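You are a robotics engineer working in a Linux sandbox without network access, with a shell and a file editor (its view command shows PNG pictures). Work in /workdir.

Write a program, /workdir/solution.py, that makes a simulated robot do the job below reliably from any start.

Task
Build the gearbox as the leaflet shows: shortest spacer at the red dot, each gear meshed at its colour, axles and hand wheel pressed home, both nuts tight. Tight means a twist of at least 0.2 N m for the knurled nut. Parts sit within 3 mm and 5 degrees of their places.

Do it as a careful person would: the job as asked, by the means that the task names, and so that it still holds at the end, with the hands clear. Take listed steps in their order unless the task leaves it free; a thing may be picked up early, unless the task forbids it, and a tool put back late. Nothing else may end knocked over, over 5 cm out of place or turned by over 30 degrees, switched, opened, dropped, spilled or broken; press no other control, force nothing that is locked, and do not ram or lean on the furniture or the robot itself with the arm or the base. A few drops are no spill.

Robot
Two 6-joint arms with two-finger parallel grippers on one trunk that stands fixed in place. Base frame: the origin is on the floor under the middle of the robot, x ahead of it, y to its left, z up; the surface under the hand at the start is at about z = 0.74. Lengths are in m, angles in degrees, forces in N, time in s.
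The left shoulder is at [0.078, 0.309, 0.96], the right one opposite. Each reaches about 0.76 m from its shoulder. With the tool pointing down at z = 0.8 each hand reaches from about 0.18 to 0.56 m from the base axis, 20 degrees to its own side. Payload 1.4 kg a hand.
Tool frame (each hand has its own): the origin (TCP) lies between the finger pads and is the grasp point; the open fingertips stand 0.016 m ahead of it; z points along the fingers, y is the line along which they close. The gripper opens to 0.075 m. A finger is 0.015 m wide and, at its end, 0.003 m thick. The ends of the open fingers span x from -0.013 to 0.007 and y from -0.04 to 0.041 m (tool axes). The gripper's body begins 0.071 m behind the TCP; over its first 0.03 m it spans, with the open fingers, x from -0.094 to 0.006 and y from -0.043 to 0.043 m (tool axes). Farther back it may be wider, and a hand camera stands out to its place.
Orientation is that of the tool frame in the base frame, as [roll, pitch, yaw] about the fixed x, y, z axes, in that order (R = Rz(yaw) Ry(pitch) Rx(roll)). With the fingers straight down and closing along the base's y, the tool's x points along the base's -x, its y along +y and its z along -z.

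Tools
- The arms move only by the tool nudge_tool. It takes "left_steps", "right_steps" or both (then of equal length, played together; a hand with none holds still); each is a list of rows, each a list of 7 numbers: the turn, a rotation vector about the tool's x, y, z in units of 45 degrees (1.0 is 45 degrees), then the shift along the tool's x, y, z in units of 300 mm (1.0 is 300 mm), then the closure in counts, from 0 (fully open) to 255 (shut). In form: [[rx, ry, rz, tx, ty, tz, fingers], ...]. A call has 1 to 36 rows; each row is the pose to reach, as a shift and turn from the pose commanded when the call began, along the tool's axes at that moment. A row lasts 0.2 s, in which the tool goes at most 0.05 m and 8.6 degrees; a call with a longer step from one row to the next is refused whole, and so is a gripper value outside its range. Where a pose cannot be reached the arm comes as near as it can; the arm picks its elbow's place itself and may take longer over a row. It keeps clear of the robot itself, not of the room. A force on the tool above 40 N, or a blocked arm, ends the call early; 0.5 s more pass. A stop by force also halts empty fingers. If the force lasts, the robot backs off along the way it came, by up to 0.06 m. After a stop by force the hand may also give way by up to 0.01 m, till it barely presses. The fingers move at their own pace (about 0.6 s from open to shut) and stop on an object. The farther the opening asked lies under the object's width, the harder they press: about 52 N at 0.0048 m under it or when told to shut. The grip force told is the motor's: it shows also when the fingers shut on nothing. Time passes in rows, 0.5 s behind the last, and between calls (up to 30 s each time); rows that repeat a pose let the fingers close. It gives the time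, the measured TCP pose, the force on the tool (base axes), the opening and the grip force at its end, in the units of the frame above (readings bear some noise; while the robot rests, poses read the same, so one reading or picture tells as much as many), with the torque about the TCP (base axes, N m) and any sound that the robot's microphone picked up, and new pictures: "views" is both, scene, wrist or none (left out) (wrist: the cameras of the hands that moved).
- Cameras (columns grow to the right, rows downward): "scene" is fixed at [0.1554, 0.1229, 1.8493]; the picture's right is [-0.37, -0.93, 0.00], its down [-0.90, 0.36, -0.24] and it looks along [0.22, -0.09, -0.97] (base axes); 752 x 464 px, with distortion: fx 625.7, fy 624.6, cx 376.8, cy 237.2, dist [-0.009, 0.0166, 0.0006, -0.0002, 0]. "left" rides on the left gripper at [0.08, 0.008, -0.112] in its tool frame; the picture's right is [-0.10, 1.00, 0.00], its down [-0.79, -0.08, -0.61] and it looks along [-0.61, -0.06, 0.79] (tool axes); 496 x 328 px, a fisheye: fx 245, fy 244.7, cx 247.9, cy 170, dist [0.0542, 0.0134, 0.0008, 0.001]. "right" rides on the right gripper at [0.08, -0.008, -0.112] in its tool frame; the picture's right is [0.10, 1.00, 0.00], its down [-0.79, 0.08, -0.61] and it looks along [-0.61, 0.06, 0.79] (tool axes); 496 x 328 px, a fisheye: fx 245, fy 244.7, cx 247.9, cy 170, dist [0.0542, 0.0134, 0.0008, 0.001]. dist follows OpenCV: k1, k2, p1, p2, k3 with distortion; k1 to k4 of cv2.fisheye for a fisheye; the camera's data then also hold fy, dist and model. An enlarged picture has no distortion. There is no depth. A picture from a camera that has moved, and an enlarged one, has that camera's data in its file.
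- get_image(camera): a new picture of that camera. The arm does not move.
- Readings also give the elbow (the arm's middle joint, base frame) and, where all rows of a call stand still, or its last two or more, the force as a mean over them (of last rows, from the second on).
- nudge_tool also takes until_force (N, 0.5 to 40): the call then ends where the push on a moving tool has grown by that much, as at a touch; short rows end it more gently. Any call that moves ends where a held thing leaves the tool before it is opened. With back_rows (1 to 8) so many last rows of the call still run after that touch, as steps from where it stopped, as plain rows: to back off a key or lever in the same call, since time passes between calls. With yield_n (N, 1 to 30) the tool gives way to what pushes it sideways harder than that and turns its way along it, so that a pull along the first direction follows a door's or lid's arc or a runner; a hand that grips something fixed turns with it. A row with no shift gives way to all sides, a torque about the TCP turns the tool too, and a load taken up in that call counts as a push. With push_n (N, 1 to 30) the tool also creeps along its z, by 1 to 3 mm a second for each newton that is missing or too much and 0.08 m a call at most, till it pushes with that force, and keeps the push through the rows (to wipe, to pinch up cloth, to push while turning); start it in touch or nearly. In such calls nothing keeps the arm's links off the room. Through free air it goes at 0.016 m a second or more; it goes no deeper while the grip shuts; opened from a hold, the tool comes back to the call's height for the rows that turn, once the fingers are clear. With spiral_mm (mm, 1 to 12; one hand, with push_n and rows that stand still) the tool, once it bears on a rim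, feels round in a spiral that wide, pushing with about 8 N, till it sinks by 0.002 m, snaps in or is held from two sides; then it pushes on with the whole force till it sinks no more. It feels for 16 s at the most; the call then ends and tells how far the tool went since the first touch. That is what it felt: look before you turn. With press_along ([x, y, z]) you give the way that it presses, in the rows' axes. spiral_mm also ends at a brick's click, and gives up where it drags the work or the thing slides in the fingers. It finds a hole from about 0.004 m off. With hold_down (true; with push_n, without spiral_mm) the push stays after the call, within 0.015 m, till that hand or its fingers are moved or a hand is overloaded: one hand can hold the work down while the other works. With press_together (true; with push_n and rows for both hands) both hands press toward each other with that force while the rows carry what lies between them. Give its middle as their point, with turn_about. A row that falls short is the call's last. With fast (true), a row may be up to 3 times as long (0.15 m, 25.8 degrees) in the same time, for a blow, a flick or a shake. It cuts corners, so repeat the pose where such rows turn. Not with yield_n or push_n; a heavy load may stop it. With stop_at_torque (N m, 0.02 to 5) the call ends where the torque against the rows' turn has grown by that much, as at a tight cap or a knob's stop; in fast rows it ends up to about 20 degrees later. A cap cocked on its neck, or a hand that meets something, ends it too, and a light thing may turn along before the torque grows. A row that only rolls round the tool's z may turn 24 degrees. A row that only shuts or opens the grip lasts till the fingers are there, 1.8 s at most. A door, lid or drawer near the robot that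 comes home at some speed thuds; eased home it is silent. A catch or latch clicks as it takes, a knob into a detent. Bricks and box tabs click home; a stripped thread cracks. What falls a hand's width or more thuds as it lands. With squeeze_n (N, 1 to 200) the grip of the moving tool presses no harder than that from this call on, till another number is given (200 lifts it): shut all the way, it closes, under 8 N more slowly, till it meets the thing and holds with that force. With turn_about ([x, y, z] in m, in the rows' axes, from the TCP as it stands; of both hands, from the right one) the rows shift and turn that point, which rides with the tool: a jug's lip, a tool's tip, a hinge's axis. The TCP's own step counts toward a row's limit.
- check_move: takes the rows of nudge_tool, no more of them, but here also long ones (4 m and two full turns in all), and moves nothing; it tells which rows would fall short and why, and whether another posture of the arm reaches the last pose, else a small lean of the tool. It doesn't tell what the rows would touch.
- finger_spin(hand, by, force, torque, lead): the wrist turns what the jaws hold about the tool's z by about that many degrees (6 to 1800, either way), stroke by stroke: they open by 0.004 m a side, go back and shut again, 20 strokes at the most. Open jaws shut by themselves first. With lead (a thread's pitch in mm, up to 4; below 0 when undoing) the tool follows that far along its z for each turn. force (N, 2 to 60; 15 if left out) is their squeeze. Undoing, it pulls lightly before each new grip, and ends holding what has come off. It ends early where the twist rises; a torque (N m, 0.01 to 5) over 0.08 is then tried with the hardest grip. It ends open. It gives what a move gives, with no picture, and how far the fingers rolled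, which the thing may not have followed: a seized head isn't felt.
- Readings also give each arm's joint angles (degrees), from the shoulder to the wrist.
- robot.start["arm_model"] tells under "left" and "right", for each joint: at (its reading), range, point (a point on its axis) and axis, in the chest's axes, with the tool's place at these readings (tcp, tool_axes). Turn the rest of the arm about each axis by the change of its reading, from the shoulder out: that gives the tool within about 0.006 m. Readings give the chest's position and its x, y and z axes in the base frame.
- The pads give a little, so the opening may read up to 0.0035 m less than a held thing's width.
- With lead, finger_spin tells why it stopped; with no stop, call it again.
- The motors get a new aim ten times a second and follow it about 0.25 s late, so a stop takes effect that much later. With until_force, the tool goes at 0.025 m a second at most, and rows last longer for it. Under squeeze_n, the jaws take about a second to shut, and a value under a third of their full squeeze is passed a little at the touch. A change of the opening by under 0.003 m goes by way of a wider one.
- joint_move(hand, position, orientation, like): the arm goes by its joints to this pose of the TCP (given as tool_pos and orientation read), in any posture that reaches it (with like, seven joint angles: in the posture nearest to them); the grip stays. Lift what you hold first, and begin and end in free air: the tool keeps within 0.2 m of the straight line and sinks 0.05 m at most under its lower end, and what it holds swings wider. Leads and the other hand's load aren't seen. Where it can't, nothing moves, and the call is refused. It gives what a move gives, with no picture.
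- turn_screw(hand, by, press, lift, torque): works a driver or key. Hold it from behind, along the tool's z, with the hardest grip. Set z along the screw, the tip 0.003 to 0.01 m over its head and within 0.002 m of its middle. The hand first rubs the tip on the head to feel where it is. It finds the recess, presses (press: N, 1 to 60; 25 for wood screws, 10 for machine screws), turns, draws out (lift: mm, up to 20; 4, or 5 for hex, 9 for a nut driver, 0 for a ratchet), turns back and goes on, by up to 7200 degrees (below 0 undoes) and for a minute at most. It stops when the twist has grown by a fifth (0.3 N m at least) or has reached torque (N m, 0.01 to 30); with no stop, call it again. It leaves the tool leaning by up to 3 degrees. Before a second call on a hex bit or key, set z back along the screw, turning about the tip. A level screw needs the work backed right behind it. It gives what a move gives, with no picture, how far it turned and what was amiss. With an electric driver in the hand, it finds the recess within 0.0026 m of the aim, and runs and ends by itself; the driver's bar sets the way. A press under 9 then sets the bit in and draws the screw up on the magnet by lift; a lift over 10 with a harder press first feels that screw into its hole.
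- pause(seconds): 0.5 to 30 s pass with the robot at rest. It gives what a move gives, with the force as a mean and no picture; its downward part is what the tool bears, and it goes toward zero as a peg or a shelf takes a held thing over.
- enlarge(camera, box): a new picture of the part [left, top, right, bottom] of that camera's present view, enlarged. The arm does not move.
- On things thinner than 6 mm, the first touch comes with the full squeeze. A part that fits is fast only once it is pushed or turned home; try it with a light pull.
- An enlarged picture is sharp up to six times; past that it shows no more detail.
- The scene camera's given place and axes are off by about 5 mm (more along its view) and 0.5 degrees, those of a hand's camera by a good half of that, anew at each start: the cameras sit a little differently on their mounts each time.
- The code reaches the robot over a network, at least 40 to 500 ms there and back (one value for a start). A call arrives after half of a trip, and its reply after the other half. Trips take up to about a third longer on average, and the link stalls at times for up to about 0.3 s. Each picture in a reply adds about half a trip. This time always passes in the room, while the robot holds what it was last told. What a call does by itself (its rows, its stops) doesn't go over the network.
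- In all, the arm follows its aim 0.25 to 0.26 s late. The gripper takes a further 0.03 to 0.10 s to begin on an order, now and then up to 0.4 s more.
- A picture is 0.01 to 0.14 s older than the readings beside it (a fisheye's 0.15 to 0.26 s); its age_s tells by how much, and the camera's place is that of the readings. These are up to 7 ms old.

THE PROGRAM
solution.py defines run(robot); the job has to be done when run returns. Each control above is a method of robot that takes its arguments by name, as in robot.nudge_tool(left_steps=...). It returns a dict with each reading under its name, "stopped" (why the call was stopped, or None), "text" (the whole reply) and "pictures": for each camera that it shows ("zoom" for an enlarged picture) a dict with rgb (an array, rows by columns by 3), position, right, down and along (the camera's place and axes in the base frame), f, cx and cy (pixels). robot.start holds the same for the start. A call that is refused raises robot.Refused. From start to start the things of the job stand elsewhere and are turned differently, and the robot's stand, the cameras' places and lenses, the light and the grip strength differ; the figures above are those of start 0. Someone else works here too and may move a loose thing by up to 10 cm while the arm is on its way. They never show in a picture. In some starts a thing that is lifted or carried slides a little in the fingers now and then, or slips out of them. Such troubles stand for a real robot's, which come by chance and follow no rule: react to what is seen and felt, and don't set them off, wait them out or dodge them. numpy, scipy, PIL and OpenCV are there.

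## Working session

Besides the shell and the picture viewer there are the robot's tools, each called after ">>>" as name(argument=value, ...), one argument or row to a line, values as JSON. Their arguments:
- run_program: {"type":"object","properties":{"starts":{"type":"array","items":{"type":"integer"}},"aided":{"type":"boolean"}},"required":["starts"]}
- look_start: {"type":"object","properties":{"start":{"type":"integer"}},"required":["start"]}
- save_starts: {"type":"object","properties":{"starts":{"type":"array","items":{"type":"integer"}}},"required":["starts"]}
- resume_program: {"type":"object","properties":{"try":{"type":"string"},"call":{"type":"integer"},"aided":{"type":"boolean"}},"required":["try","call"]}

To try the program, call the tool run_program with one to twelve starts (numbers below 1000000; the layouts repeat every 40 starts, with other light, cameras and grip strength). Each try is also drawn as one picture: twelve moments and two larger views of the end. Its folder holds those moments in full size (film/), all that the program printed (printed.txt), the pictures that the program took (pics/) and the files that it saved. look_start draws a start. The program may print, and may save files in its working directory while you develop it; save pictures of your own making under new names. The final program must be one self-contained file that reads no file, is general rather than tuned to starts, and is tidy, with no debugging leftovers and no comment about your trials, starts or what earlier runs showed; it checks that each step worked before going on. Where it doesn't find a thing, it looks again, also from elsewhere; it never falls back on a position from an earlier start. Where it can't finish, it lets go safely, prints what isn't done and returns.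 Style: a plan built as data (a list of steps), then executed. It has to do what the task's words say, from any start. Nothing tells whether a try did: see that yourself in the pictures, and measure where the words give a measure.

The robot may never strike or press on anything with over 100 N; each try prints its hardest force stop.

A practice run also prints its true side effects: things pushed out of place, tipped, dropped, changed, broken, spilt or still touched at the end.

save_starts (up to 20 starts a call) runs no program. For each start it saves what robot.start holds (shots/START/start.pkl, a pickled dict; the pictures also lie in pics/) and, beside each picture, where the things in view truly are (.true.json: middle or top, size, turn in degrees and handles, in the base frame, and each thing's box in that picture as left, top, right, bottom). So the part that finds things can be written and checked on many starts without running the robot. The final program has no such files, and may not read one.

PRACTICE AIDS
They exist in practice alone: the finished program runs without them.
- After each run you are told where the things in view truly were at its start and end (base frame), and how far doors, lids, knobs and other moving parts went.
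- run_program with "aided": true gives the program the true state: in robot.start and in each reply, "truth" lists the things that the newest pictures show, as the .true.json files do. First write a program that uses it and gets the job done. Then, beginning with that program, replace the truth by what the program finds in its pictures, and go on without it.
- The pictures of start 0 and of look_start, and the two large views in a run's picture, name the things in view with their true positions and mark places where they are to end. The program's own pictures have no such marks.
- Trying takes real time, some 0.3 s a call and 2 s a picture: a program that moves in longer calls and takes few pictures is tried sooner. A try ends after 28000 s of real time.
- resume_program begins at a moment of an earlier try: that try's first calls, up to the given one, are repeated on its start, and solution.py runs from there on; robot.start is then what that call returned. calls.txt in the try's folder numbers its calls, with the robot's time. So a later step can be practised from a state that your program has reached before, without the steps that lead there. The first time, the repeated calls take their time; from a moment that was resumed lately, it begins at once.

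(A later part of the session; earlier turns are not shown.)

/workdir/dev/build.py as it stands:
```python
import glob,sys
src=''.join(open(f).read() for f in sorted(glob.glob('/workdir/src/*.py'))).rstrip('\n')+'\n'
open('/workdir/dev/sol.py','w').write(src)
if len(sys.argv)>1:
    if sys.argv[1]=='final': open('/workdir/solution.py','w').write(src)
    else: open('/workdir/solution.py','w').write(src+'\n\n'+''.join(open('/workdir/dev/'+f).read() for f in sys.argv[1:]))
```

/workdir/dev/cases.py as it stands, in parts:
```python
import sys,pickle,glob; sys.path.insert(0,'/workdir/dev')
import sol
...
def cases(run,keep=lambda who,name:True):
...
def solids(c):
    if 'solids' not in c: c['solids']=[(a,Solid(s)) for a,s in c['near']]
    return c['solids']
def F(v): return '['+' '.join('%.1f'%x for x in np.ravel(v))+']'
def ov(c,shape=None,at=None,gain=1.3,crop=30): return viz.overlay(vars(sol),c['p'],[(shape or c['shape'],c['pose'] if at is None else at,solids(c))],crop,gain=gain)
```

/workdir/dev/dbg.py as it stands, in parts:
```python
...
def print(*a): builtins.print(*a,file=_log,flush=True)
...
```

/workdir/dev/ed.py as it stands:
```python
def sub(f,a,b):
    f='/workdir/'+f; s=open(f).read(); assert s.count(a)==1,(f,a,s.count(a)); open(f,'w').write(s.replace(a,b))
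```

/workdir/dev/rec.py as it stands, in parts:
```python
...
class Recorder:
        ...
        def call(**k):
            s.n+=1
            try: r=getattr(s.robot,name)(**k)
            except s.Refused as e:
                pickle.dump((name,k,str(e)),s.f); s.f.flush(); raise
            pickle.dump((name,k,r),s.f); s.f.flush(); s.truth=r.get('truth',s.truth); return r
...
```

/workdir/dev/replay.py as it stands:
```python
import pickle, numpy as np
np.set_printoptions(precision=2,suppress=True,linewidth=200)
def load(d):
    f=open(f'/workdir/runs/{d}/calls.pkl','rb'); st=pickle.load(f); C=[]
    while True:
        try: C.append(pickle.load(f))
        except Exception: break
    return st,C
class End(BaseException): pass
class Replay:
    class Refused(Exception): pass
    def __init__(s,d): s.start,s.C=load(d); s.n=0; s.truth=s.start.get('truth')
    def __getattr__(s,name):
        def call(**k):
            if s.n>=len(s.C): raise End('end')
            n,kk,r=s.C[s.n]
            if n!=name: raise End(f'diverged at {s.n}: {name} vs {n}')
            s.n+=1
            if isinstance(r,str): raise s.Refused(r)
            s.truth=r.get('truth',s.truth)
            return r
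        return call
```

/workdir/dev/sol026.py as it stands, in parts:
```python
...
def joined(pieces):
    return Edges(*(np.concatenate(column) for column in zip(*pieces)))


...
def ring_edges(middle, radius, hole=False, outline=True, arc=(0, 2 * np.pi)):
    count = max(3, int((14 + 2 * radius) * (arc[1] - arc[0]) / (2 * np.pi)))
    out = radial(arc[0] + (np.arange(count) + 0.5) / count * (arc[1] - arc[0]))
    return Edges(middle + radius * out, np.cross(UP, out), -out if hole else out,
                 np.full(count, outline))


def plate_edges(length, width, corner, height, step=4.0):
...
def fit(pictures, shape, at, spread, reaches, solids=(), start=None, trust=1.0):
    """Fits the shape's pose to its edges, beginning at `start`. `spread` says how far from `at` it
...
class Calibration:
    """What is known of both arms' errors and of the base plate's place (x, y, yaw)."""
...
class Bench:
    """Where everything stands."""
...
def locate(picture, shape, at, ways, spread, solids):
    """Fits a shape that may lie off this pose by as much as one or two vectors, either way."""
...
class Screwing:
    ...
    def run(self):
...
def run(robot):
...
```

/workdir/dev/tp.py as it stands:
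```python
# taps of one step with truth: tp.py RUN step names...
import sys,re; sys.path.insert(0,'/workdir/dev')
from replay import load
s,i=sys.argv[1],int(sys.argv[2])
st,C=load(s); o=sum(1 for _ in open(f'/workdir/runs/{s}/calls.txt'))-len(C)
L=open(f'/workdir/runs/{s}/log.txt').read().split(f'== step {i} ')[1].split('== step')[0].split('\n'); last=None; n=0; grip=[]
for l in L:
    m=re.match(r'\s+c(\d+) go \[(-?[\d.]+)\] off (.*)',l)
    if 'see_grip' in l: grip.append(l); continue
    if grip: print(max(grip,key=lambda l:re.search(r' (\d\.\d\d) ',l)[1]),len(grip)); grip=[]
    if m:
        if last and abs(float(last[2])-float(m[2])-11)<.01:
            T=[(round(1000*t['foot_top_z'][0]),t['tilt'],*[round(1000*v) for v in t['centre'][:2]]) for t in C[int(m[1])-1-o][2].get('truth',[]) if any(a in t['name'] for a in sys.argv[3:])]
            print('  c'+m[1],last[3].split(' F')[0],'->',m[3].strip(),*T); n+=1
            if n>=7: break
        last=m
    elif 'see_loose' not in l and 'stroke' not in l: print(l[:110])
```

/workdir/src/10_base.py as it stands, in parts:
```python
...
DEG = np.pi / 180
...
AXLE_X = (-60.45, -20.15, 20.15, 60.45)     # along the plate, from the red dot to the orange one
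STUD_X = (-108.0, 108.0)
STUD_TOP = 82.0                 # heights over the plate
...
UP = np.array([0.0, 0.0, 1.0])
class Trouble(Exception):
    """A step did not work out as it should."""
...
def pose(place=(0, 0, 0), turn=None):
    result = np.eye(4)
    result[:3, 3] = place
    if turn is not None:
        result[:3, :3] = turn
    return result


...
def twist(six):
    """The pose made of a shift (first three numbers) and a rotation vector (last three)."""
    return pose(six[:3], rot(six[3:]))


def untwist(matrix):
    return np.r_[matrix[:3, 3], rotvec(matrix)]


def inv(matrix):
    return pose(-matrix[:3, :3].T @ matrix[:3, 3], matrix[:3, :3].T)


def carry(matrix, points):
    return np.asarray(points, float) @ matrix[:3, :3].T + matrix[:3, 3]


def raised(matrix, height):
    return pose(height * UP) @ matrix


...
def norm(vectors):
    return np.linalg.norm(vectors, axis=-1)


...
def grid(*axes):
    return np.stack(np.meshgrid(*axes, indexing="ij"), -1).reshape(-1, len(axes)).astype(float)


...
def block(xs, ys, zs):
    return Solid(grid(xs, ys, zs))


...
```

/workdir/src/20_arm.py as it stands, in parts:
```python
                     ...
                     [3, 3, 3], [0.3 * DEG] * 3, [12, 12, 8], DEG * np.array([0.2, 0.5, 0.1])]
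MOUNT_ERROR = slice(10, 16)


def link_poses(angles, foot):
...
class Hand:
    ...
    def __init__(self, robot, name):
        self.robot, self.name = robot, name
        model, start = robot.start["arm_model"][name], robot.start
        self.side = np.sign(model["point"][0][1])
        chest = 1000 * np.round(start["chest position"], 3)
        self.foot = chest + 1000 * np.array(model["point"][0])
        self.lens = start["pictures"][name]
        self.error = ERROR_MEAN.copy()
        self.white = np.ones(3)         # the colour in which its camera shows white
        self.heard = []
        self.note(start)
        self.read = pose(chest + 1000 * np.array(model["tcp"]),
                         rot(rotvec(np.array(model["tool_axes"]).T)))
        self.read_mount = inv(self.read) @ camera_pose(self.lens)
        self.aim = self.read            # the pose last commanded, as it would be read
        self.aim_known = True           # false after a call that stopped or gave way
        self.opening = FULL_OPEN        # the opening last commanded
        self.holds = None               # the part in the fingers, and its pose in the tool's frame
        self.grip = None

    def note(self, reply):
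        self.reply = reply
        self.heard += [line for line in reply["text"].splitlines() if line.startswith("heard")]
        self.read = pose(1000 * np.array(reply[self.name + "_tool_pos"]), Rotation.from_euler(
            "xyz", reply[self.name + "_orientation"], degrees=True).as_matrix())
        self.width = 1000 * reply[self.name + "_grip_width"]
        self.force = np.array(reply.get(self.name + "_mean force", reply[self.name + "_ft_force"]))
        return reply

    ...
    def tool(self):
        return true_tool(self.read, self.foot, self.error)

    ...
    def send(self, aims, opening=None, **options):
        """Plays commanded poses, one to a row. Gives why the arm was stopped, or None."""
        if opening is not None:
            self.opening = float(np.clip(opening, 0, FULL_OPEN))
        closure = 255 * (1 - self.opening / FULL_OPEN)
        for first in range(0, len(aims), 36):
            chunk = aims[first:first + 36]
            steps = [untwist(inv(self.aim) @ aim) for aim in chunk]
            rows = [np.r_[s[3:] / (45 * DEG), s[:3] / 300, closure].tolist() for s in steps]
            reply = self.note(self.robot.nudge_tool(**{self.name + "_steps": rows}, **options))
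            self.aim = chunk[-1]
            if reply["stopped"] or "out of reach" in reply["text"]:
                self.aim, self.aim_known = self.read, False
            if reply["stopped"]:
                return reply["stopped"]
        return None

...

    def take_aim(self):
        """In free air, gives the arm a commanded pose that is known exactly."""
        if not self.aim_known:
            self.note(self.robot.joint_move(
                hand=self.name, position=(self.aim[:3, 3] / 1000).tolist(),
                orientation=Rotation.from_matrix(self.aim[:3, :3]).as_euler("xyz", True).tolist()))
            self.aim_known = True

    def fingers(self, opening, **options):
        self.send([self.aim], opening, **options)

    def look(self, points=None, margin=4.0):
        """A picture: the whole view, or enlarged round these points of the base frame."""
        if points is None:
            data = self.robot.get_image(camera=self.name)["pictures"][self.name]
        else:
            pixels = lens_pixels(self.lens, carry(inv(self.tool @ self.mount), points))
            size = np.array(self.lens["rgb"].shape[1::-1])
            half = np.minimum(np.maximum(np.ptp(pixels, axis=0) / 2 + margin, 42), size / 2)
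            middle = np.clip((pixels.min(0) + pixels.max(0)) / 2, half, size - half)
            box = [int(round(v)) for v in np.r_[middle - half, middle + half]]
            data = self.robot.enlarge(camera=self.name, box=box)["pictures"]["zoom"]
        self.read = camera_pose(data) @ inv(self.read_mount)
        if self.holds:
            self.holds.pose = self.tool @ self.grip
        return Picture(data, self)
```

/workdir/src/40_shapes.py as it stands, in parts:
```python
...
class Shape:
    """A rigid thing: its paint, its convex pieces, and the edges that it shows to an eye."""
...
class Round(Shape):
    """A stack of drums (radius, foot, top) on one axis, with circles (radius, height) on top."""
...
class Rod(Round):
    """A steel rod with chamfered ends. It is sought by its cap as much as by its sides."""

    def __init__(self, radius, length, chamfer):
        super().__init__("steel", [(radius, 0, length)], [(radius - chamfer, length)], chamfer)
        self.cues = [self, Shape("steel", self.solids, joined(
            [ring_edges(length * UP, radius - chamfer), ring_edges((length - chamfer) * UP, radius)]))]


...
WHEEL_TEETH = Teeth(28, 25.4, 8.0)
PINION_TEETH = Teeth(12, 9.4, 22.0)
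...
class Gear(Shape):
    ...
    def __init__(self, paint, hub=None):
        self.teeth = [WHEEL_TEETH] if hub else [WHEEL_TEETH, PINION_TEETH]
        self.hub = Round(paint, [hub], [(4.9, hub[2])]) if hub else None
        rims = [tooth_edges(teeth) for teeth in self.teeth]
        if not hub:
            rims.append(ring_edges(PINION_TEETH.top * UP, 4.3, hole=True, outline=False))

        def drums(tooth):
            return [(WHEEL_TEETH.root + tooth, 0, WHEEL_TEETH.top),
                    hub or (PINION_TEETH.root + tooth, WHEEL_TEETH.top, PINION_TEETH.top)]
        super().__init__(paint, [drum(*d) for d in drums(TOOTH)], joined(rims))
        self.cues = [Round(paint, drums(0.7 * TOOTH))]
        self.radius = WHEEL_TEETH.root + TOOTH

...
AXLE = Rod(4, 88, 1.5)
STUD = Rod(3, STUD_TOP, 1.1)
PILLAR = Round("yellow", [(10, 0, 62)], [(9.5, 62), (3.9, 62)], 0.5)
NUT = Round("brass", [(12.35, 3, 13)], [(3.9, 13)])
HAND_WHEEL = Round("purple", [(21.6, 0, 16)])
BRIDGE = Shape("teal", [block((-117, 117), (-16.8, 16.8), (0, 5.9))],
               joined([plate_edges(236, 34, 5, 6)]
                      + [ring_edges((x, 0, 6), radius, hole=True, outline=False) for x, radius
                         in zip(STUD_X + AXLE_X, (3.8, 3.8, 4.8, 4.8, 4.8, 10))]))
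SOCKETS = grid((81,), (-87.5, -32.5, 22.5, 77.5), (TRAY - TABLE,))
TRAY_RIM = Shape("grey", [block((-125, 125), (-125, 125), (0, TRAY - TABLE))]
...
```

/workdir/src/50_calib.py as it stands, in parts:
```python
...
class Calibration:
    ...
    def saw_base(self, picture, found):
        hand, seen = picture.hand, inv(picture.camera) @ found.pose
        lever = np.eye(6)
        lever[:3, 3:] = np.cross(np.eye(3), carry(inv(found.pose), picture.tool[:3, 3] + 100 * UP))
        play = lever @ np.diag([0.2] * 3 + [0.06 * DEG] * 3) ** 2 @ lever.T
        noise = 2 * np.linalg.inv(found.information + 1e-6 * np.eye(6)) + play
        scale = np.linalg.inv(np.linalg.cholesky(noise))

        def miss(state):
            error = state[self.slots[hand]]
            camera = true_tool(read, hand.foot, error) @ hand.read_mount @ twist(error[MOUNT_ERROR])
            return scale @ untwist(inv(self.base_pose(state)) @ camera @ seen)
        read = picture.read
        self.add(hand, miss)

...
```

```bash
cd /workdir; python3 - <<'E'
import re,glob,numpy as np
for d in sorted(glob.glob('runs/026_start*'))[:12]:
    T=open(d+'/log.txt').read(); row=[]
    for i in range(4):
        L=T.split(f'== step {i} ')[1].split('== step')[0]
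        g=[(float(m[1]),float(m[2]),float(m[3]),'snap' in m[4]) for m in re.finditer(r'go \[(-?[\d.]+)\] off \[\S+ \S+ (\S+)\] F \[\S+ \S+ (\S+)\](.*)',L)]
        row.append(' '.join('%.0f/%.0f%s'%(b,c,'*'*s) for a,b,c,s in g if a<=-8))
    print(d[9:],' | '.join(row))
E
grep -h "see_seated axle" runs/026_start*/log.txt | awk '{print $7}' | tr -d ']' | sort -n | tr '\n' ' '; python3 dev/tp.py 026_start5 2 xx | head -14; grep "== step 14" -A32 runs/026_start9/log.txt | cut -c1-100 | grep -v see_grip
```

```text
start0 -1/10* -2/14 | -1/10* -2/17 | -2/14* -2/16 | -2/17* -3/24
start1 0/10 -3/14* -3/17 | -1/12 -3/16* -4/18 | -2/13* -3/17 | -2/14* -3/20
start10 -3/18* -3/25 | -3/18* -3/22 | -3/15* -3/20 | -3/10* -3/16
start11 -2/14* -3/20 | -2/11* -2/17 | -1/11* -2/16 | 2/12 -2/13* -3/15
start2 -1/10* -2/16 | -1/10 -3/14* -4/19 | -2/13* -2/16 | -2/17* -3/24
start3 -1/9 -2/13* -3/15 | -0/10 -2/15* -3/16 | 0/10 -2/13* -3/17 | 1/10 -2/11* -3/14
start4 -2/12* -3/18 | -2/12* -3/17 | -1/10 -3/15* -3/18 | -0/10 -3/14* -3/18
start5 -2/16* -3/19 | -2/12* -3/16 | 1/14 -3/16* -3/15 | 1/13 -2/12* -3/16
start6 -2/13* -3/16 | -2/14* -3/18 | -2/16* -3/22 | -2/18* -3/20
start7 -2/18* -3/26 | -2/18* -2/21 | -2/13* -2/19 | -2/12* -3/18
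start8 -1/11 -3/15* -4/22 | -1/11* -2/15 | -2/15* -3/20 | -3/21* -4/27
start9 -2/11* -2/18 | -1/13* -2/16 | -1/11* -2/17 | -1/10* -2/13
-1.3 -1.2 -1.2 -1.1 -1.1 -1.1 -1.1 -1.0 -1.0 -0.9 -0.9 -0.9 -0.8 -0.7 -0.6 -0.6 -0.6 -0.6 -0.5 -0.4 -0.4 -0.4 -0.4 -0.4 -0.4 -0.3 -0.3 -0.3 -0.3 -0.3 -0.3 -0.3 -0.2 -0.2 -0.2 -0.2 -0.2 -0.1 -0.1 -0.1 -0.0 0.0 0.1 0.1 0.2 0.2 0.2 0.4 call 148 t 256.8 real 525 axle
 c148 pick axle [591.5 448.3] left cost 0.2 lean 25 yaws 20 350 drop 0 high 0
  width 6.6
   v18 base 1.00 [0.2 0.8 1.1] [0.1 -0.0 0.1]
   v19 see_grip axle 0.98 [-0.7 0.2 0.5] [-0.2 0.2 -0.0] 1
   v20 base 0.99 [-0.5 -1.3 -0.2] [-0.0 -0.0 -0.1]
  c164 [-1.7 -1.4 21.6] -> [-0.9 -0.1 15.0] F [1.0 0.5 10.8]
  c167 [0.1 -0.2 22.3] -> [-0.8 -1.1 14.8] F [-0.4 0.5 11.0]
  c170 [0.6 -0.6 20.2] -> [0.2 0.5 14.9] F [-1.4 0.8 11.2]
   v21 see_grip axle 0.98 [-0.1 -0.0 -0.0] [0.0 0.1 -0.0] 1
   v22 base 0.96 [1.5 2.4 1.1] [-0.0 -0.1 0.2]
  c176 [0.9 0.6 19.6] -> [1.5 0.0 13.9] F [0.8 -0.1 9.4]
  c179 [-2.1 1.3 17.9] -> [-0.3 2.5 13.9] F [0.3 -1.3 9.3]
  c182 [1.2 0.3 20.5] -> [0.9 -1.1 13.9] F [1.2 -0.5 8.0]
== step 14 call 490 t 862.4 real 1683 bridge
 c492 pick bridge [398.5 380.0] left cost 1.4 lean 10 yaws -90 -87 drop 0 high 0
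   v115 see_loose bridge 0.46 [3.3 7.8 0.4] [-0.3 -0.0 -0.1]
   v116 see_loose bridge 0.42 [3.3 6.3 0.2] [-0.1 0.0 -0.1]
   v117 see_loose bridge 0.41 [-0.3 -2.4 -0.5] [0.0 0.0 0.1]
   v118 see_loose bridge 0.48 [-0.3 -2.3 -0.4] [-0.0 0.0 0.1]
   v119 see_loose bridge 0.47 [0.7 -1.2 -0.3] [0.1 -0.0 -0.2]
   v120 see_loose bridge 0.39 [0.7 1.1 -0.1] [-0.1 -0.0 -0.2]
   v121 see_loose bridge 0.46 [0.1 -0.3 -0.1] [0.1 0.0 0.0]
   v122 see_loose bridge 0.38 [0.1 -0.4 -0.2] [0.1 0.0 0.0]
  width 33.0
Looking again, since the bridge cannot be brought to its seat as it is held.
 c538 pick bridge [397.0 378.5] left cost 1.1 lean 10 yaws -90 -87 drop 0 high 0
   v130 see_loose bridge 0.44 [2.3 9.9 0.1] [-0.1 -0.0 0.0]
   v131 see_loose bridge 0.47 [2.3 7.6 -0.2] [0.0 0.0 0.0]
   v132 see_loose bridge 0.64 [0.1 -4.5 -0.7] [0.0 -0.0 0.2]
   v133 see_loose bridge 0.91 [0.1 -4.6 -0.8] [0.1 -0.0 0.2]
   v134 see_loose bridge 0.89 [1.4 -1.9 -0.4] [0.1 -0.0 -0.3]
   v135 see_loose bridge 0.63 [1.4 -1.9 -0.3] [0.1 -0.0 -0.3]
   v136 see_loose bridge 0.90 [-0.8 0.3 -0.5] [0.1 -0.0 0.1]
   v137 see_loose bridge 0.61 [-0.8 0.4 -0.5] [0.1 -0.0 0.1]
  width 33.0
   v139 base 1.00 [0.1 -0.2 -0.0] [0.1 -0.1 -0.1]
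   v140 see_rod_top STUD 0.00 [0.0 0.0 0.0] [0.0 0.0 0.0]
   v141 see_rod_top STUD 0.80 [0.2 -0.1 -0.0] [-0.1 0.1 0.0]
```

```bash
cd /workdir; cp -r src /workdir/state/src026; cat > /tmp/e.py <<'E'
import sys; sys.path.insert(0,'/workdir/dev')
from ed import sub
# ---- arm
f='src/20_arm.py'
sub(f,'''MOUNT_ERROR = slice(10, 16)
''','''MOUNT_ERROR = slice(10, 16)
RESTING = np.diag([1.3] * 3 + [0.4 * DEG] * 3) ** 2     # how a tool comes to rest off its command
''')
sub(f,'''        self.aim_known = True           # false after a call that stopped or gave way
''','''        self.doubt = np.zeros((6, 6))   # its covariance: after a stop it is only roughly known
''')
sub(f,'''    def note(self, reply):''','''    def call(self, control, **arguments):
        try:
            return getattr(self.robot, control)(**arguments)
        except self.robot.Refused as refusal:
            raise Trouble(f"the robot refused a call ({refusal})") from refusal

    def note(self, reply):''')
sub(f,'''            reply = self.note(self.robot.nudge_tool(**{self.name + "_steps": rows}, **options))
            self.aim = chunk[-1]
            if reply["stopped"] or "out of reach" in reply["text"]:
                self.aim, self.aim_known = self.read, False
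''','''            reply = self.note(self.call("nudge_tool", **{self.name + "_steps": rows}, **options))
            self.aim, self.doubt = chunk[-1], carry_spread(inv(chunk[-1]) @ self.aim, self.doubt)
            if reply["stopped"] or "out of reach" in reply["text"]:
                self.aim, self.doubt = self.read, 9 * RESTING
''')
s=open('/workdir/'+f).read(); a=s.index('    def take_aim(self):'); b=s.index('    def fingers(self')
open('/workdir/'+f,'w').write(s[:a]+'''    def take_aim(self):
        """In free air, corrects what is known of the commanded pose by where the tool rests."""
        miss = untwist(inv(self.aim) @ self.read)
        if norm(miss[:3]) > 7:
            self.doubt = self.doubt + 9 * RESTING
        gain = self.doubt @ np.linalg.inv(self.doubt + RESTING)
        self.aim, self.doubt = self.aim @ twist(gain @ miss), self.doubt - gain @ self.doubt

'''+s[b:])
sub(f,'self.robot.get_image(camera=self.name)','self.call("get_image", camera=self.name)')
sub(f,'self.robot.enlarge(camera=self.name, box=box)','self.call("enlarge", camera=self.name, box=box)')
sub('src/10_base.py','''def raised(matrix''','''def carry_spread(matrix, covariance):
    """The covariance of a small shift and turn, told in the frame that this pose is given in."""
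    turn, lever = np.kron(np.eye(2), matrix[:3, :3]), np.eye(6)
    lever[:3, 3:] = np.cross(np.eye(3), matrix[:3, 3])
    return lever @ turn @ covariance @ (lever @ turn).T


def raised(matrix''')
sub('src/50_calib.py','''        lever = np.eye(6)
        lever[:3, 3:] = np.cross(np.eye(3), carry(inv(found.pose), picture.tool[:3, 3] + 100 * UP))
        play = lever @ np.diag([0.2] * 3 + [0.06 * DEG] * 3) ** 2 @ lever.T
''','''        play = carry_spread(inv(found.pose) @ raised(picture.tool, 100),
                            np.diag([0.2] * 3 + [0.06 * DEG] * 3) ** 2)
''')
# ---- shapes
f='src/40_shapes.py'
sub(f,'''        self.hub = Round(paint, [hub], [(4.9, hub[2])]) if hub else None
''','''        self.hub = hub
''')
sub(f,'''                    hub or (PINION_TEETH.root + tooth, WHEEL_TEETH.top, PINION_TEETH.top)]''','''                    (hub.radius, WHEEL_TEETH.top, hub.height) if hub else
                    (PINION_TEETH.root + tooth, WHEEL_TEETH.top, PINION_TEETH.top)]''')
sub(f,'''STUD = Rod(3, STUD_TOP, 1.1)
''','''HUB = Round("orange", [(9, 7.5, 34)], [(8.5, 34), (4.8, 34)], 0.5)
HUB_END = Rod(9, 13, 0.5, 4.8)
''')
sub(f,'''    """A steel rod with chamfered ends. It is sought by its cap as much as by its sides."""

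    def __init__(self, radius, length, chamfer):
        super().__init__("steel", [(radius, 0, length)], [(radius - chamfer, length)], chamfer)
        self.cues = [self, Shape("steel", self.solids, joined(
            [ring_edges(length * UP, radius - chamfer), ring_edges((length - chamfer) * UP, radius)]))]
''','''    """A rod or tube with chamfered ends. It is sought by its cap as much as by its sides, and by
    their contrast rather than by a colour."""

    def __init__(self, radius, length, chamfer, *bore):
        circles = [(each, length) for each in (radius - chamfer, *bore)]
        super().__init__("steel", [(radius, 0, length)], circles, chamfer)
        self.cues = [self, Shape("steel", self.solids, joined(
            [ring_edges(z * UP, r) for r, z in circles + [(radius, length - chamfer)]]))]
''')
sub(f,'''NUT = Round("brass", [(12.35, 3, 13)], [(3.9, 13)])
HAND_WHEEL = Round("purple", [(21.6, 0, 16)])
BRIDGE = Shape("teal", [block((-117, 117), (-16.8, 16.8), (0, 5.9))],
               joined([plate_edges(236, 34, 5, 6)]
                      + [ring_edges((x, 0, 6), radius, hole=True, outline=False) for x, radius
                         in zip(STUD_X + AXLE_X, (3.8, 3.8, 4.8, 4.8, 4.8, 10))]))
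''','''NUT = Round("brass", [(12.7, 3, 13), (8, 0, 3.4)], [(12.5, 13), (3.9, 13)], 0.3)
HAND_WHEEL = Round("purple", [(21.55, 0, 15.5)])
BRIDGE_HOLES = joined([ring_edges((x, 0, 6), radius, hole=True, outline=False)
                       for x, radius in zip(STUD_X + AXLE_X, (3.8, 3.8, 4.8, 4.8, 4.8, 10))])
BRIDGE = Shape("teal", [block((-117, 117), (-16.8, 16.8), (0, 5.9))],
               joined([plate_edges(236, 34, 5, 6), BRIDGE_HOLES]))
BRIDGE.cues.append(Shape("steel", BRIDGE.solids, BRIDGE_HOLES._replace(outline=~BRIDGE_HOLES.outline)))
''')
E
python3 /tmp/e.py; python3 dev/build.py; cat > dev/t_loc.py <<'E'
from cases import *
from collections import defaultdict
R=defaultdict(list); ims=[]
for c in cases(sys.argv[1],lambda w,n:w==sys.argv[2] and (len(sys.argv)<4 or n in sys.argv[3:])):
    p,sh,at=c['p'],c['shape'],c['at']
    if c['who']=='see_loose':
        reach=c['spread'][0]; f=locate(p,sh,at,np.diag([reach,reach,2]),c['spread'],solids(c))
    elif c['who']=='see_seated':
        f=locate(p,sh,at,[14*UP,2*p.tool[:3,1]],(1,1,9,.015,.015,0),solids(c))
    else: f=locate(p,sh,at,c['ways'],c['spread'],solids(c))
    d=f.pose[:3,3]-at[:3,3]; R[c['name']].append((c['sup'],f.support,d[2],c['pose'][2,3]-at[2,3]))
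    if f.support<.6 or (c['who']=='see_seated' and abs(d[2])>1.2):
        print(c['id'],c['name'],'%.2f -> %.2f'%(c['sup'],f.support),F(d)); im=cv2.resize(ov(c,at=f.pose),(380,380),interpolation=cv2.INTER_AREA); cv2.putText(im,f"{c['id'][4:]} {f.support:.2f}",(3,20),0,.6,(255,0,255),2)
        if c['sup']>.19: ims.append(im)
for k in sorted(R): a=np.array(R[k]); a=a[a[:,1]>.3]; print(k,len(a),'sup %.2f -> %.2f'%tuple(a[:,:2].mean(0)),'z %.2f sd %.2f (was %.2f)'%(a[:,2].mean(),a[:,2].std(),a[:,3].std()))
if ims: viz.grid(ims[:15],5,'/tmp/%s.png'%sys.argv[2])
E
cd dev; export OMP_NUM_THREADS=1 OPENBLAS_NUM_THREADS=1; python3 t_loc.py '026*' see_loose > /tmp/n.txt & python3 t_loc.py '026*' see_seated | grep -v "hand wheel 0.[01]"; wait; cat /tmp/n.txt
```

```text
Traceback (most recent call last):
  File "/workdir/dev/t_loc.py", line 1, in <module>
    from cases import *
  File "/workdir/dev/cases.py", line 2, in <module>
    import sol
  File "/workdir/dev/sol.py", line 824, in <module>
    "orange gear": Kind(Gear("orange", hub=(9, 8, 34)), 1, 18, 16),
                        ~~~~^^^^^^^^^^^^^^^^^^^^^^^^^^
  File "/workdir/dev/sol.py", line 736, in __init__
    super().__init__(paint, [drum(*d) for d in drums(TOOTH)], joined(rims))
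                                               ~~~~~^^^^^^^
  File "/workdir/dev/sol.py", line 734, in drums
    (hub.radius, WHEEL_TEETH.top, hub.height) if hub else
     ^^^^^^^^^^
AttributeError: 'tuple' object has no attribute 'radius'
Traceback (most recent call last):
  File "/workdir/dev/t_loc.py", line 1, in <module>
    from cases import *
  File "/workdir/dev/cases.py", line 2, in <module>
    import sol
  File "/workdir/dev/sol.py", line 824, in <module>
    "orange gear": Kind(Gear("orange", hub=(9, 8, 34)), 1, 18, 16),
                        ~~~~^^^^^^^^^^^^^^^^^^^^^^^^^^
  File "/workdir/dev/sol.py", line 736, in __init__
    super().__init__(paint, [drum(*d) for d in drums(TOOTH)], joined(rims))
                                               ~~~~~^^^^^^^
  File "/workdir/dev/sol.py", line 734, in drums
    (hub.radius, WHEEL_TEETH.top, hub.height) if hub else
     ^^^^^^^^^^
AttributeError: 'tuple' object has no attribute 'radius'
```

```bash
cd /workdir; sed -i 's/hub=(9, 8, 34)/hub=HUB/' src/45_parts.py; sed -i 's/HUB_END = Rod(9, 13,/HUB_ROD = Rod(9, 26.5,/' src/40_shapes.py; python3 dev/build.py; cd dev; export OMP_NUM_THREADS=1 OPENBLAS_NUM_THREADS=1; python3 t_loc.py '026*' see_loose > /tmp/n.txt & python3 t_loc.py '026*' see_seated | grep -v "hand wheel 0.[01]"; wait; cat /tmp/n.txt
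```

```text
026_1:99 pillar 0.43 -> 0.41 [0.2 0.1 -0.0]
026_1:163 nut 0.84 -> 0.77 [1.5 0.5 -2.9]
026_10:6 axle 0.92 -> 0.91 [0.6 -0.5 -1.4]
026_10:13 axle 0.92 -> 0.92 [0.6 -0.4 -1.3]
026_10:20 axle 0.90 -> 0.90 [0.4 -0.3 -1.2]
026_10:27 axle 0.87 -> 0.88 [0.6 -0.4 -1.2]
026_10:131 pillar 0.50 -> 0.84 [0.6 2.2 -2.2]
026_11:81 green gear 0.44 -> 0.52 [2.2 -0.9 -1.6]
026_11:102 pillar 0.49 -> 0.49 [-0.2 0.4 -0.2]
026_2:6 axle 0.85 -> 0.85 [0.5 -0.3 -1.3]
026_2:16 axle 0.84 -> 0.85 [0.5 -0.4 -1.5]
026_2:24 axle 0.84 -> 0.86 [0.6 -0.4 -1.3]
026_2:31 axle 0.89 -> 0.88 [0.5 -0.5 -1.4]
026_2:45 24 mm spacer 0.83 -> 0.86 [0.4 0.6 -1.4]
026_2:52 36 mm spacer 0.71 -> 0.71 [0.3 0.5 -1.4]
026_2:59 48 mm spacer 0.85 -> 0.87 [0.7 -0.4 -1.5]
026_4:104 pillar 0.47 -> 0.52 [0.3 0.2 0.5]
026_4:151 nut 0.72 -> 0.60 [-0.4 0.6 -0.1]
026_5:93 green gear 0.61 -> 0.90 [2.0 -0.2 2.0]
026_7:126 pillar 0.24 -> 0.70 [1.4 -1.8 -4.5]
026_7:130 pillar 0.60 -> 0.60 [-0.5 0.1 -1.3]
026_8:15 axle 0.87 -> 0.88 [0.6 -0.3 -1.5]
026_8:22 axle 0.90 -> 0.92 [0.7 -0.4 -1.6]
026_8:29 axle 0.86 -> 0.88 [0.6 -0.5 -1.7]
026_8:76 48 mm spacer 0.85 -> 0.85 [0.1 -0.5 -1.5]
12 mm spacer 12 sup 0.81 -> 0.82 z -0.12 sd 0.50 (was 0.62)
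24 mm spacer 12 sup 0.81 -> 0.81 z -0.50 sd 0.36 (was 0.41)
36 mm spacer 12 sup 0.83 -> 0.83 z -0.65 sd 0.46 (was 0.53)
48 mm spacer 12 sup 0.84 -> 0.85 z -0.63 sd 0.48 (was 0.42)
axle 48 sup 0.91 -> 0.91 z -0.65 sd 0.47 (was 0.43)
blue gear 12 sup 0.92 -> 0.92 z 0.15 sd 0.18 (was 0.16)
bridge 13 sup 0.84 -> 0.89 z -0.13 sd 0.26 (was 0.82)
green gear 13 sup 0.88 -> 0.91 z 0.20 sd 0.76 (was 0.83)
hand wheel 7 sup 0.71 -> 0.83 z 0.14 sd 0.29 (was 0.38)
nut 21 sup 0.74 -> 0.72 z -0.46 sd 0.64 (was 0.50)
orange gear 12 sup 0.70 -> 0.79 z 0.25 sd 0.36 (was 0.44)
pillar 26 sup 0.71 -> 0.76 z -0.42 sd 1.00 (was 1.51)
red gear 12 sup 0.91 -> 0.91 z 0.27 sd 0.28 (was 0.26)
026_10:162 hand wheel 0.00 -> 0.00 [0.0 0.0 0.0]
026_3:71 blue gear 0.94 -> 0.40 [-1.2 0.1 -0.8]
026_3:84 orange gear 0.02 -> 0.02 [-13.4 9.5 -0.2]
026_4:68 blue gear 0.86 -> 0.35 [-1.8 1.6 0.3]
026_4:69 blue gear 0.85 -> 0.43 [-1.2 1.9 -0.1]
026_4:75 green gear 0.00 -> 0.00 [0.0 0.0 0.0]
026_5:72 red gear 1.00 -> 0.22 [1.7 2.8 0.5]
026_7:91 green gear 0.11 -> 0.10 [9.9 -10.4 0.2]
026_9:60 red gear 0.24 -> 0.27 [-3.2 -14.6 0.4]
12 mm spacer 26 sup 0.85 -> 0.85 z -0.18 sd 0.44 (was 0.43)
24 mm spacer 29 sup 0.79 -> 0.80 z 0.13 sd 0.53 (was 0.53)
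36 mm spacer 26 sup 0.82 -> 0.82 z -0.35 sd 0.33 (was 0.33)
48 mm spacer 26 sup 0.84 -> 0.84 z -0.25 sd 0.36 (was 0.36)
axle 115 sup 0.92 -> 0.92 z -0.43 sd 0.49 (was 0.48)
blue gear 28 sup 0.90 -> 0.86 z 0.09 sd 0.80 (was 0.77)
bridge 33 sup 0.85 -> 0.90 z -0.22 sd 0.38 (was 0.39)
green gear 31 sup 0.96 -> 0.96 z -0.17 sd 0.49 (was 0.48)
hand wheel 19 sup 0.80 -> 0.84 z -0.05 sd 0.75 (was 0.77)
nut 65 sup 0.74 -> 0.79 z -0.23 sd 0.77 (was 0.98)
orange gear 31 sup 0.71 -> 0.84 z -0.32 sd 0.89 (was 0.72)
pillar 62 sup 0.83 -> 0.84 z -0.37 sd 0.61 (was 0.59)
red gear 27 sup 0.96 -> 0.96 z -0.12 sd 0.80 (was 0.80)
```

```bash
cd /workdir; grep -hE " v(125|127|129) " runs/026_start7/log.txt; grep -hE " v80 " runs/026_start11/log.txt;  grep -hE " v92 " runs/026_start5/log.txt; grep -hE " v130 " runs/026_start10/log.txt; grep -hE " v162 " runs/026_start1/log.txt; grep -h " base 0" runs/026_start*/log.txt | awk '$3<0.8{print $3}' | sort | tr '\n' ' '; python3 - <<'E'
import sys; sys.path.insert(0,'/workdir/dev')
import viz,numpy as np
from PIL import Image
viz.grid([np.array(Image.open(f'/workdir/runs/026_start{s}/v{v:03d}.jpg')) for s,v in ((7,125),(7,127),(11,80),(5,92),(10,130),(1,162))],3)
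E
```

```text
   v125 base 0.65 [-0.8 1.2 3.1] [-0.9 0.7 -0.0]
   v127 base 0.68 [-0.6 -2.5 1.3] [0.2 -0.3 0.3]
   v129 base 0.71 [1.1 0.4 0.6] [-0.3 0.0 0.5]
   v80 base 0.79 [-4.8 -0.0 4.2] [-0.2 -0.1 0.0]
   v92 base 0.98 [-1.9 1.9 -1.3] [0.1 0.3 0.3]
   v130 base 0.56 [0.9 -0.6 2.4] [-0.1 -0.5 -0.1]
   v162 base 0.84 [1.0 1.4 1.7] [0.5 0.1 0.3]
0.02 0.02 0.03 0.06 0.12 0.43 0.49 0.56 0.61 0.62 0.62 0.65 0.66 0.68 0.71 0.71 0.72 0.73 0.75 0.78 0.78 0.79 0.79 
```

View /tmp/a.png

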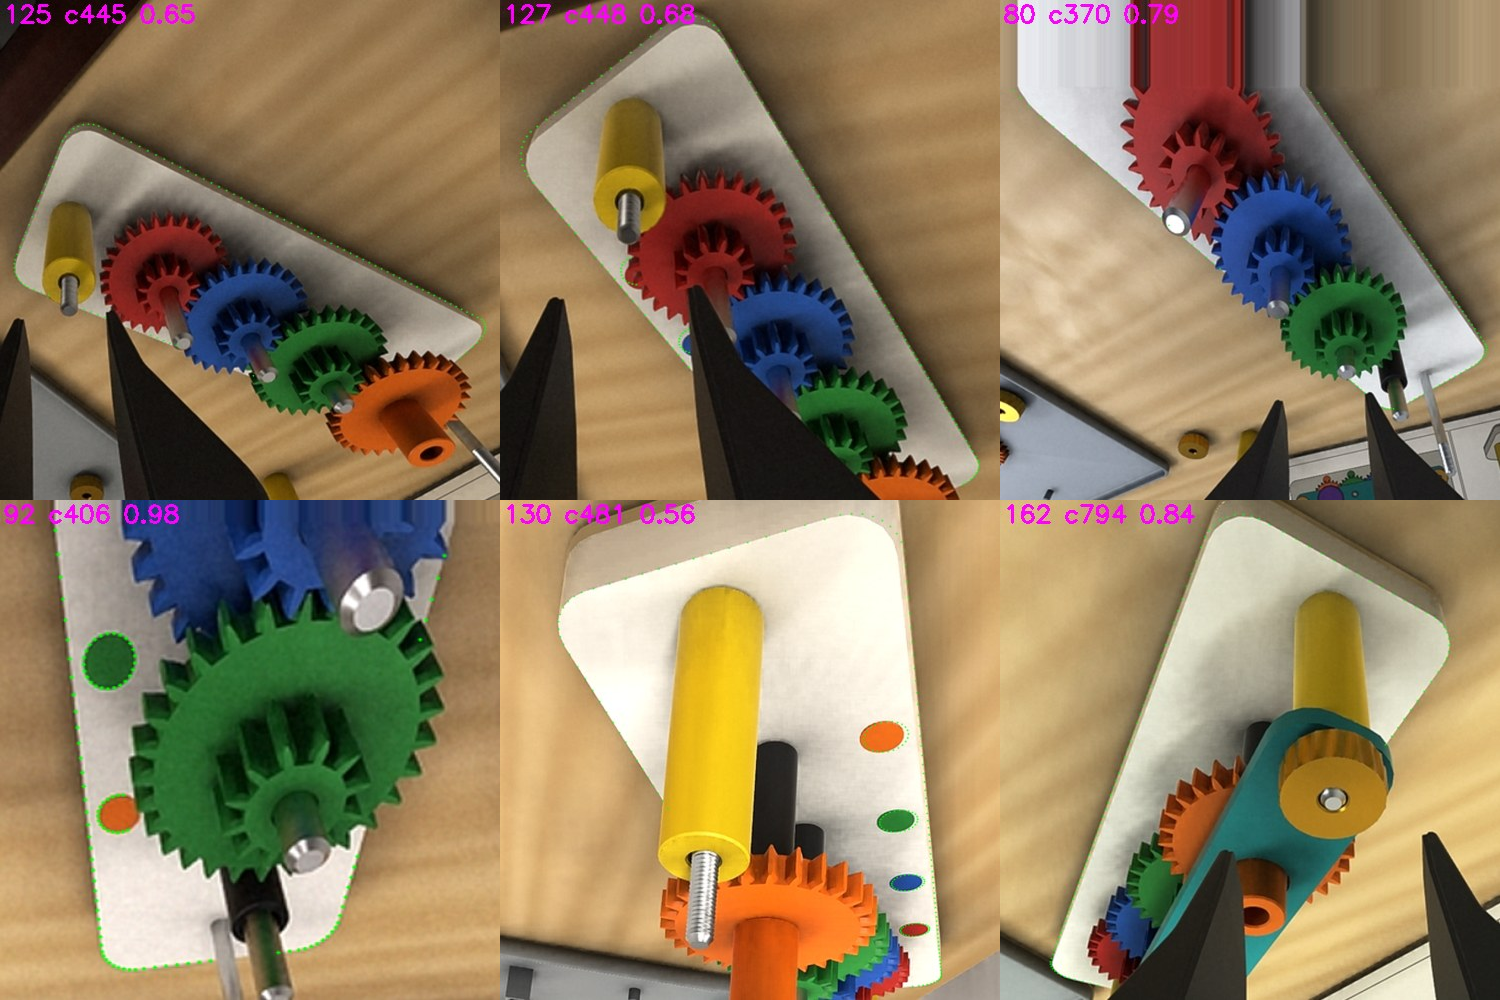

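```bash
cd /workdir; export OMP_NUM_THREADS=1 OPENBLAS_NUM_THREADS=1; cat > dev/gd.py <<'E'
import sys,pickle,time; sys.path.insert(0,'/workdir/dev')
import sol026 as sol
from sol026 import *
from replay import load,Replay
cv2.setNumThreads(1); _add=Calibration.add; _ts=Bench.take_stock
def pd(p): return (p.hand.name,p.hand.error,p.hand.white,p.read,p.width)
for run_ in sys.argv[1:]:
    out=[]; R=Replay(run_); looks=[]; cal=[]
    def fit2(pictures,shape,at,spread,reaches,solids=(),*a,**k):
        f=fit(pictures,shape,at,spread,reaches,solids,*a,**k); p=pictures[0]
        if sys._getframe(1).f_code.co_name=='see_base':
            r=(R.n,sys._getframe(2).f_code.co_name,R.n,*pd(p),'BASE',at,None,spread,[(a,s.corners) for a,s in solids if norm(a[:2,3]-at[:2,3])<200],f.pose,f.support); out.append([r,r,p.lens,R.truth])
        return f
    def add(s,*a): _add(s,*a); cal[:]=[s]
    def ts(b,pictures,held):
        looks.append(([(pd(p),p.lens) for p in pictures],[(p.name,p.seat) for p in b.parts if p.seat is not None],R.truth)); _ts(b,pictures,held)
    sol.fit=fit2; Calibration.add=add; Bench.take_stock=ts; sol.print=lambda *a:0
    sol.run(R); c=cal[0]; print(run_,len(c.pending),np.round([np.mean(m(c.state)**2) for _,m in c.pending],1),flush=True)
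    pickle.dump((R.start,out),open(f'/workdir/state/cases_B{run_}.pkl','wb')); pickle.dump((R.start,looks),open(f'/workdir/state/looks_{run_}.pkl','wb'))
E
python3 dev/gd.py 026_start{0,1,4,5} > /tmp/n.txt & python3 dev/gd.py 026_start{7,10,11,2}; wait; cat /tmp/n.txt
```

```text
026_start7 24 [1.6 2.6 1.  2.1 1.3 3.1 1.2 1.4 0.8 0.3 0.2 0.3 0.6 1.3 0.3 1.2 2.1 0.7 1.4 1.2 1.1 2.  0.4 0.4]
026_start10 24 [1.9 2.  1.5 1.2 1.  1.4 3.5 3.7 0.3 2.3 0.5 0.6 1.1 1.7 1.3 0.6 2.6 1.9 3.3 2.7 0.8 2.  0.2 0.2]
026_start11 24 [0.8 1.  2.5 0.6 2.  1.4 1.4 0.9 1.2 0.7 0.4 0.4 0.8 0.8 1.9 0.1 1.  0.2 3.1 1.  1.1 0.7 0.2 0.2]
026_start2 24 [1.5 1.7 0.9 2.1 0.8 0.5 1.6 0.4 1.9 5.4 0.6 0.5 0.5 0.4 0.3 0.3 0.8 1.8 0.6 3.1 1.1 0.5 0.2 0.2]
026_start0 24 [0.5 5.  2.5 0.4 2.2 0.3 1.7 0.3 1.4 1.3 0.3 0.3 0.2 0.2 0.5 0.9 2.6 4.6 1.3 1.3 1.2 1.9 0.4 0.3]
026_start1 24 [0.2 0.6 0.5 0.7 1.  0.5 0.4 0.7 1.8 2.  0.5 0.5 0.1 0.3 1.3 1.2 1.5 3.2 0.8 0.3 1.3 2.6 0.5 0.5]
026_start4 24 [2.6 3.3 1.2 0.5 0.6 1.  0.8 1.  0.6 1.  0.3 0.4 1.1 0.3 0.4 1.3 0.7 3.  0.6 3.3 6.5 0.8 0.8 0.8]
026_start5 24 [1.3 3.5 0.9 1.4 0.9 0.3 1.3 0.9 0.2 0.4 0.4 0.3 0.7 0.6 0.6 0.7 0.8 2.6 4.1 0.5 1.5 2.7 0.5 0.4]
```

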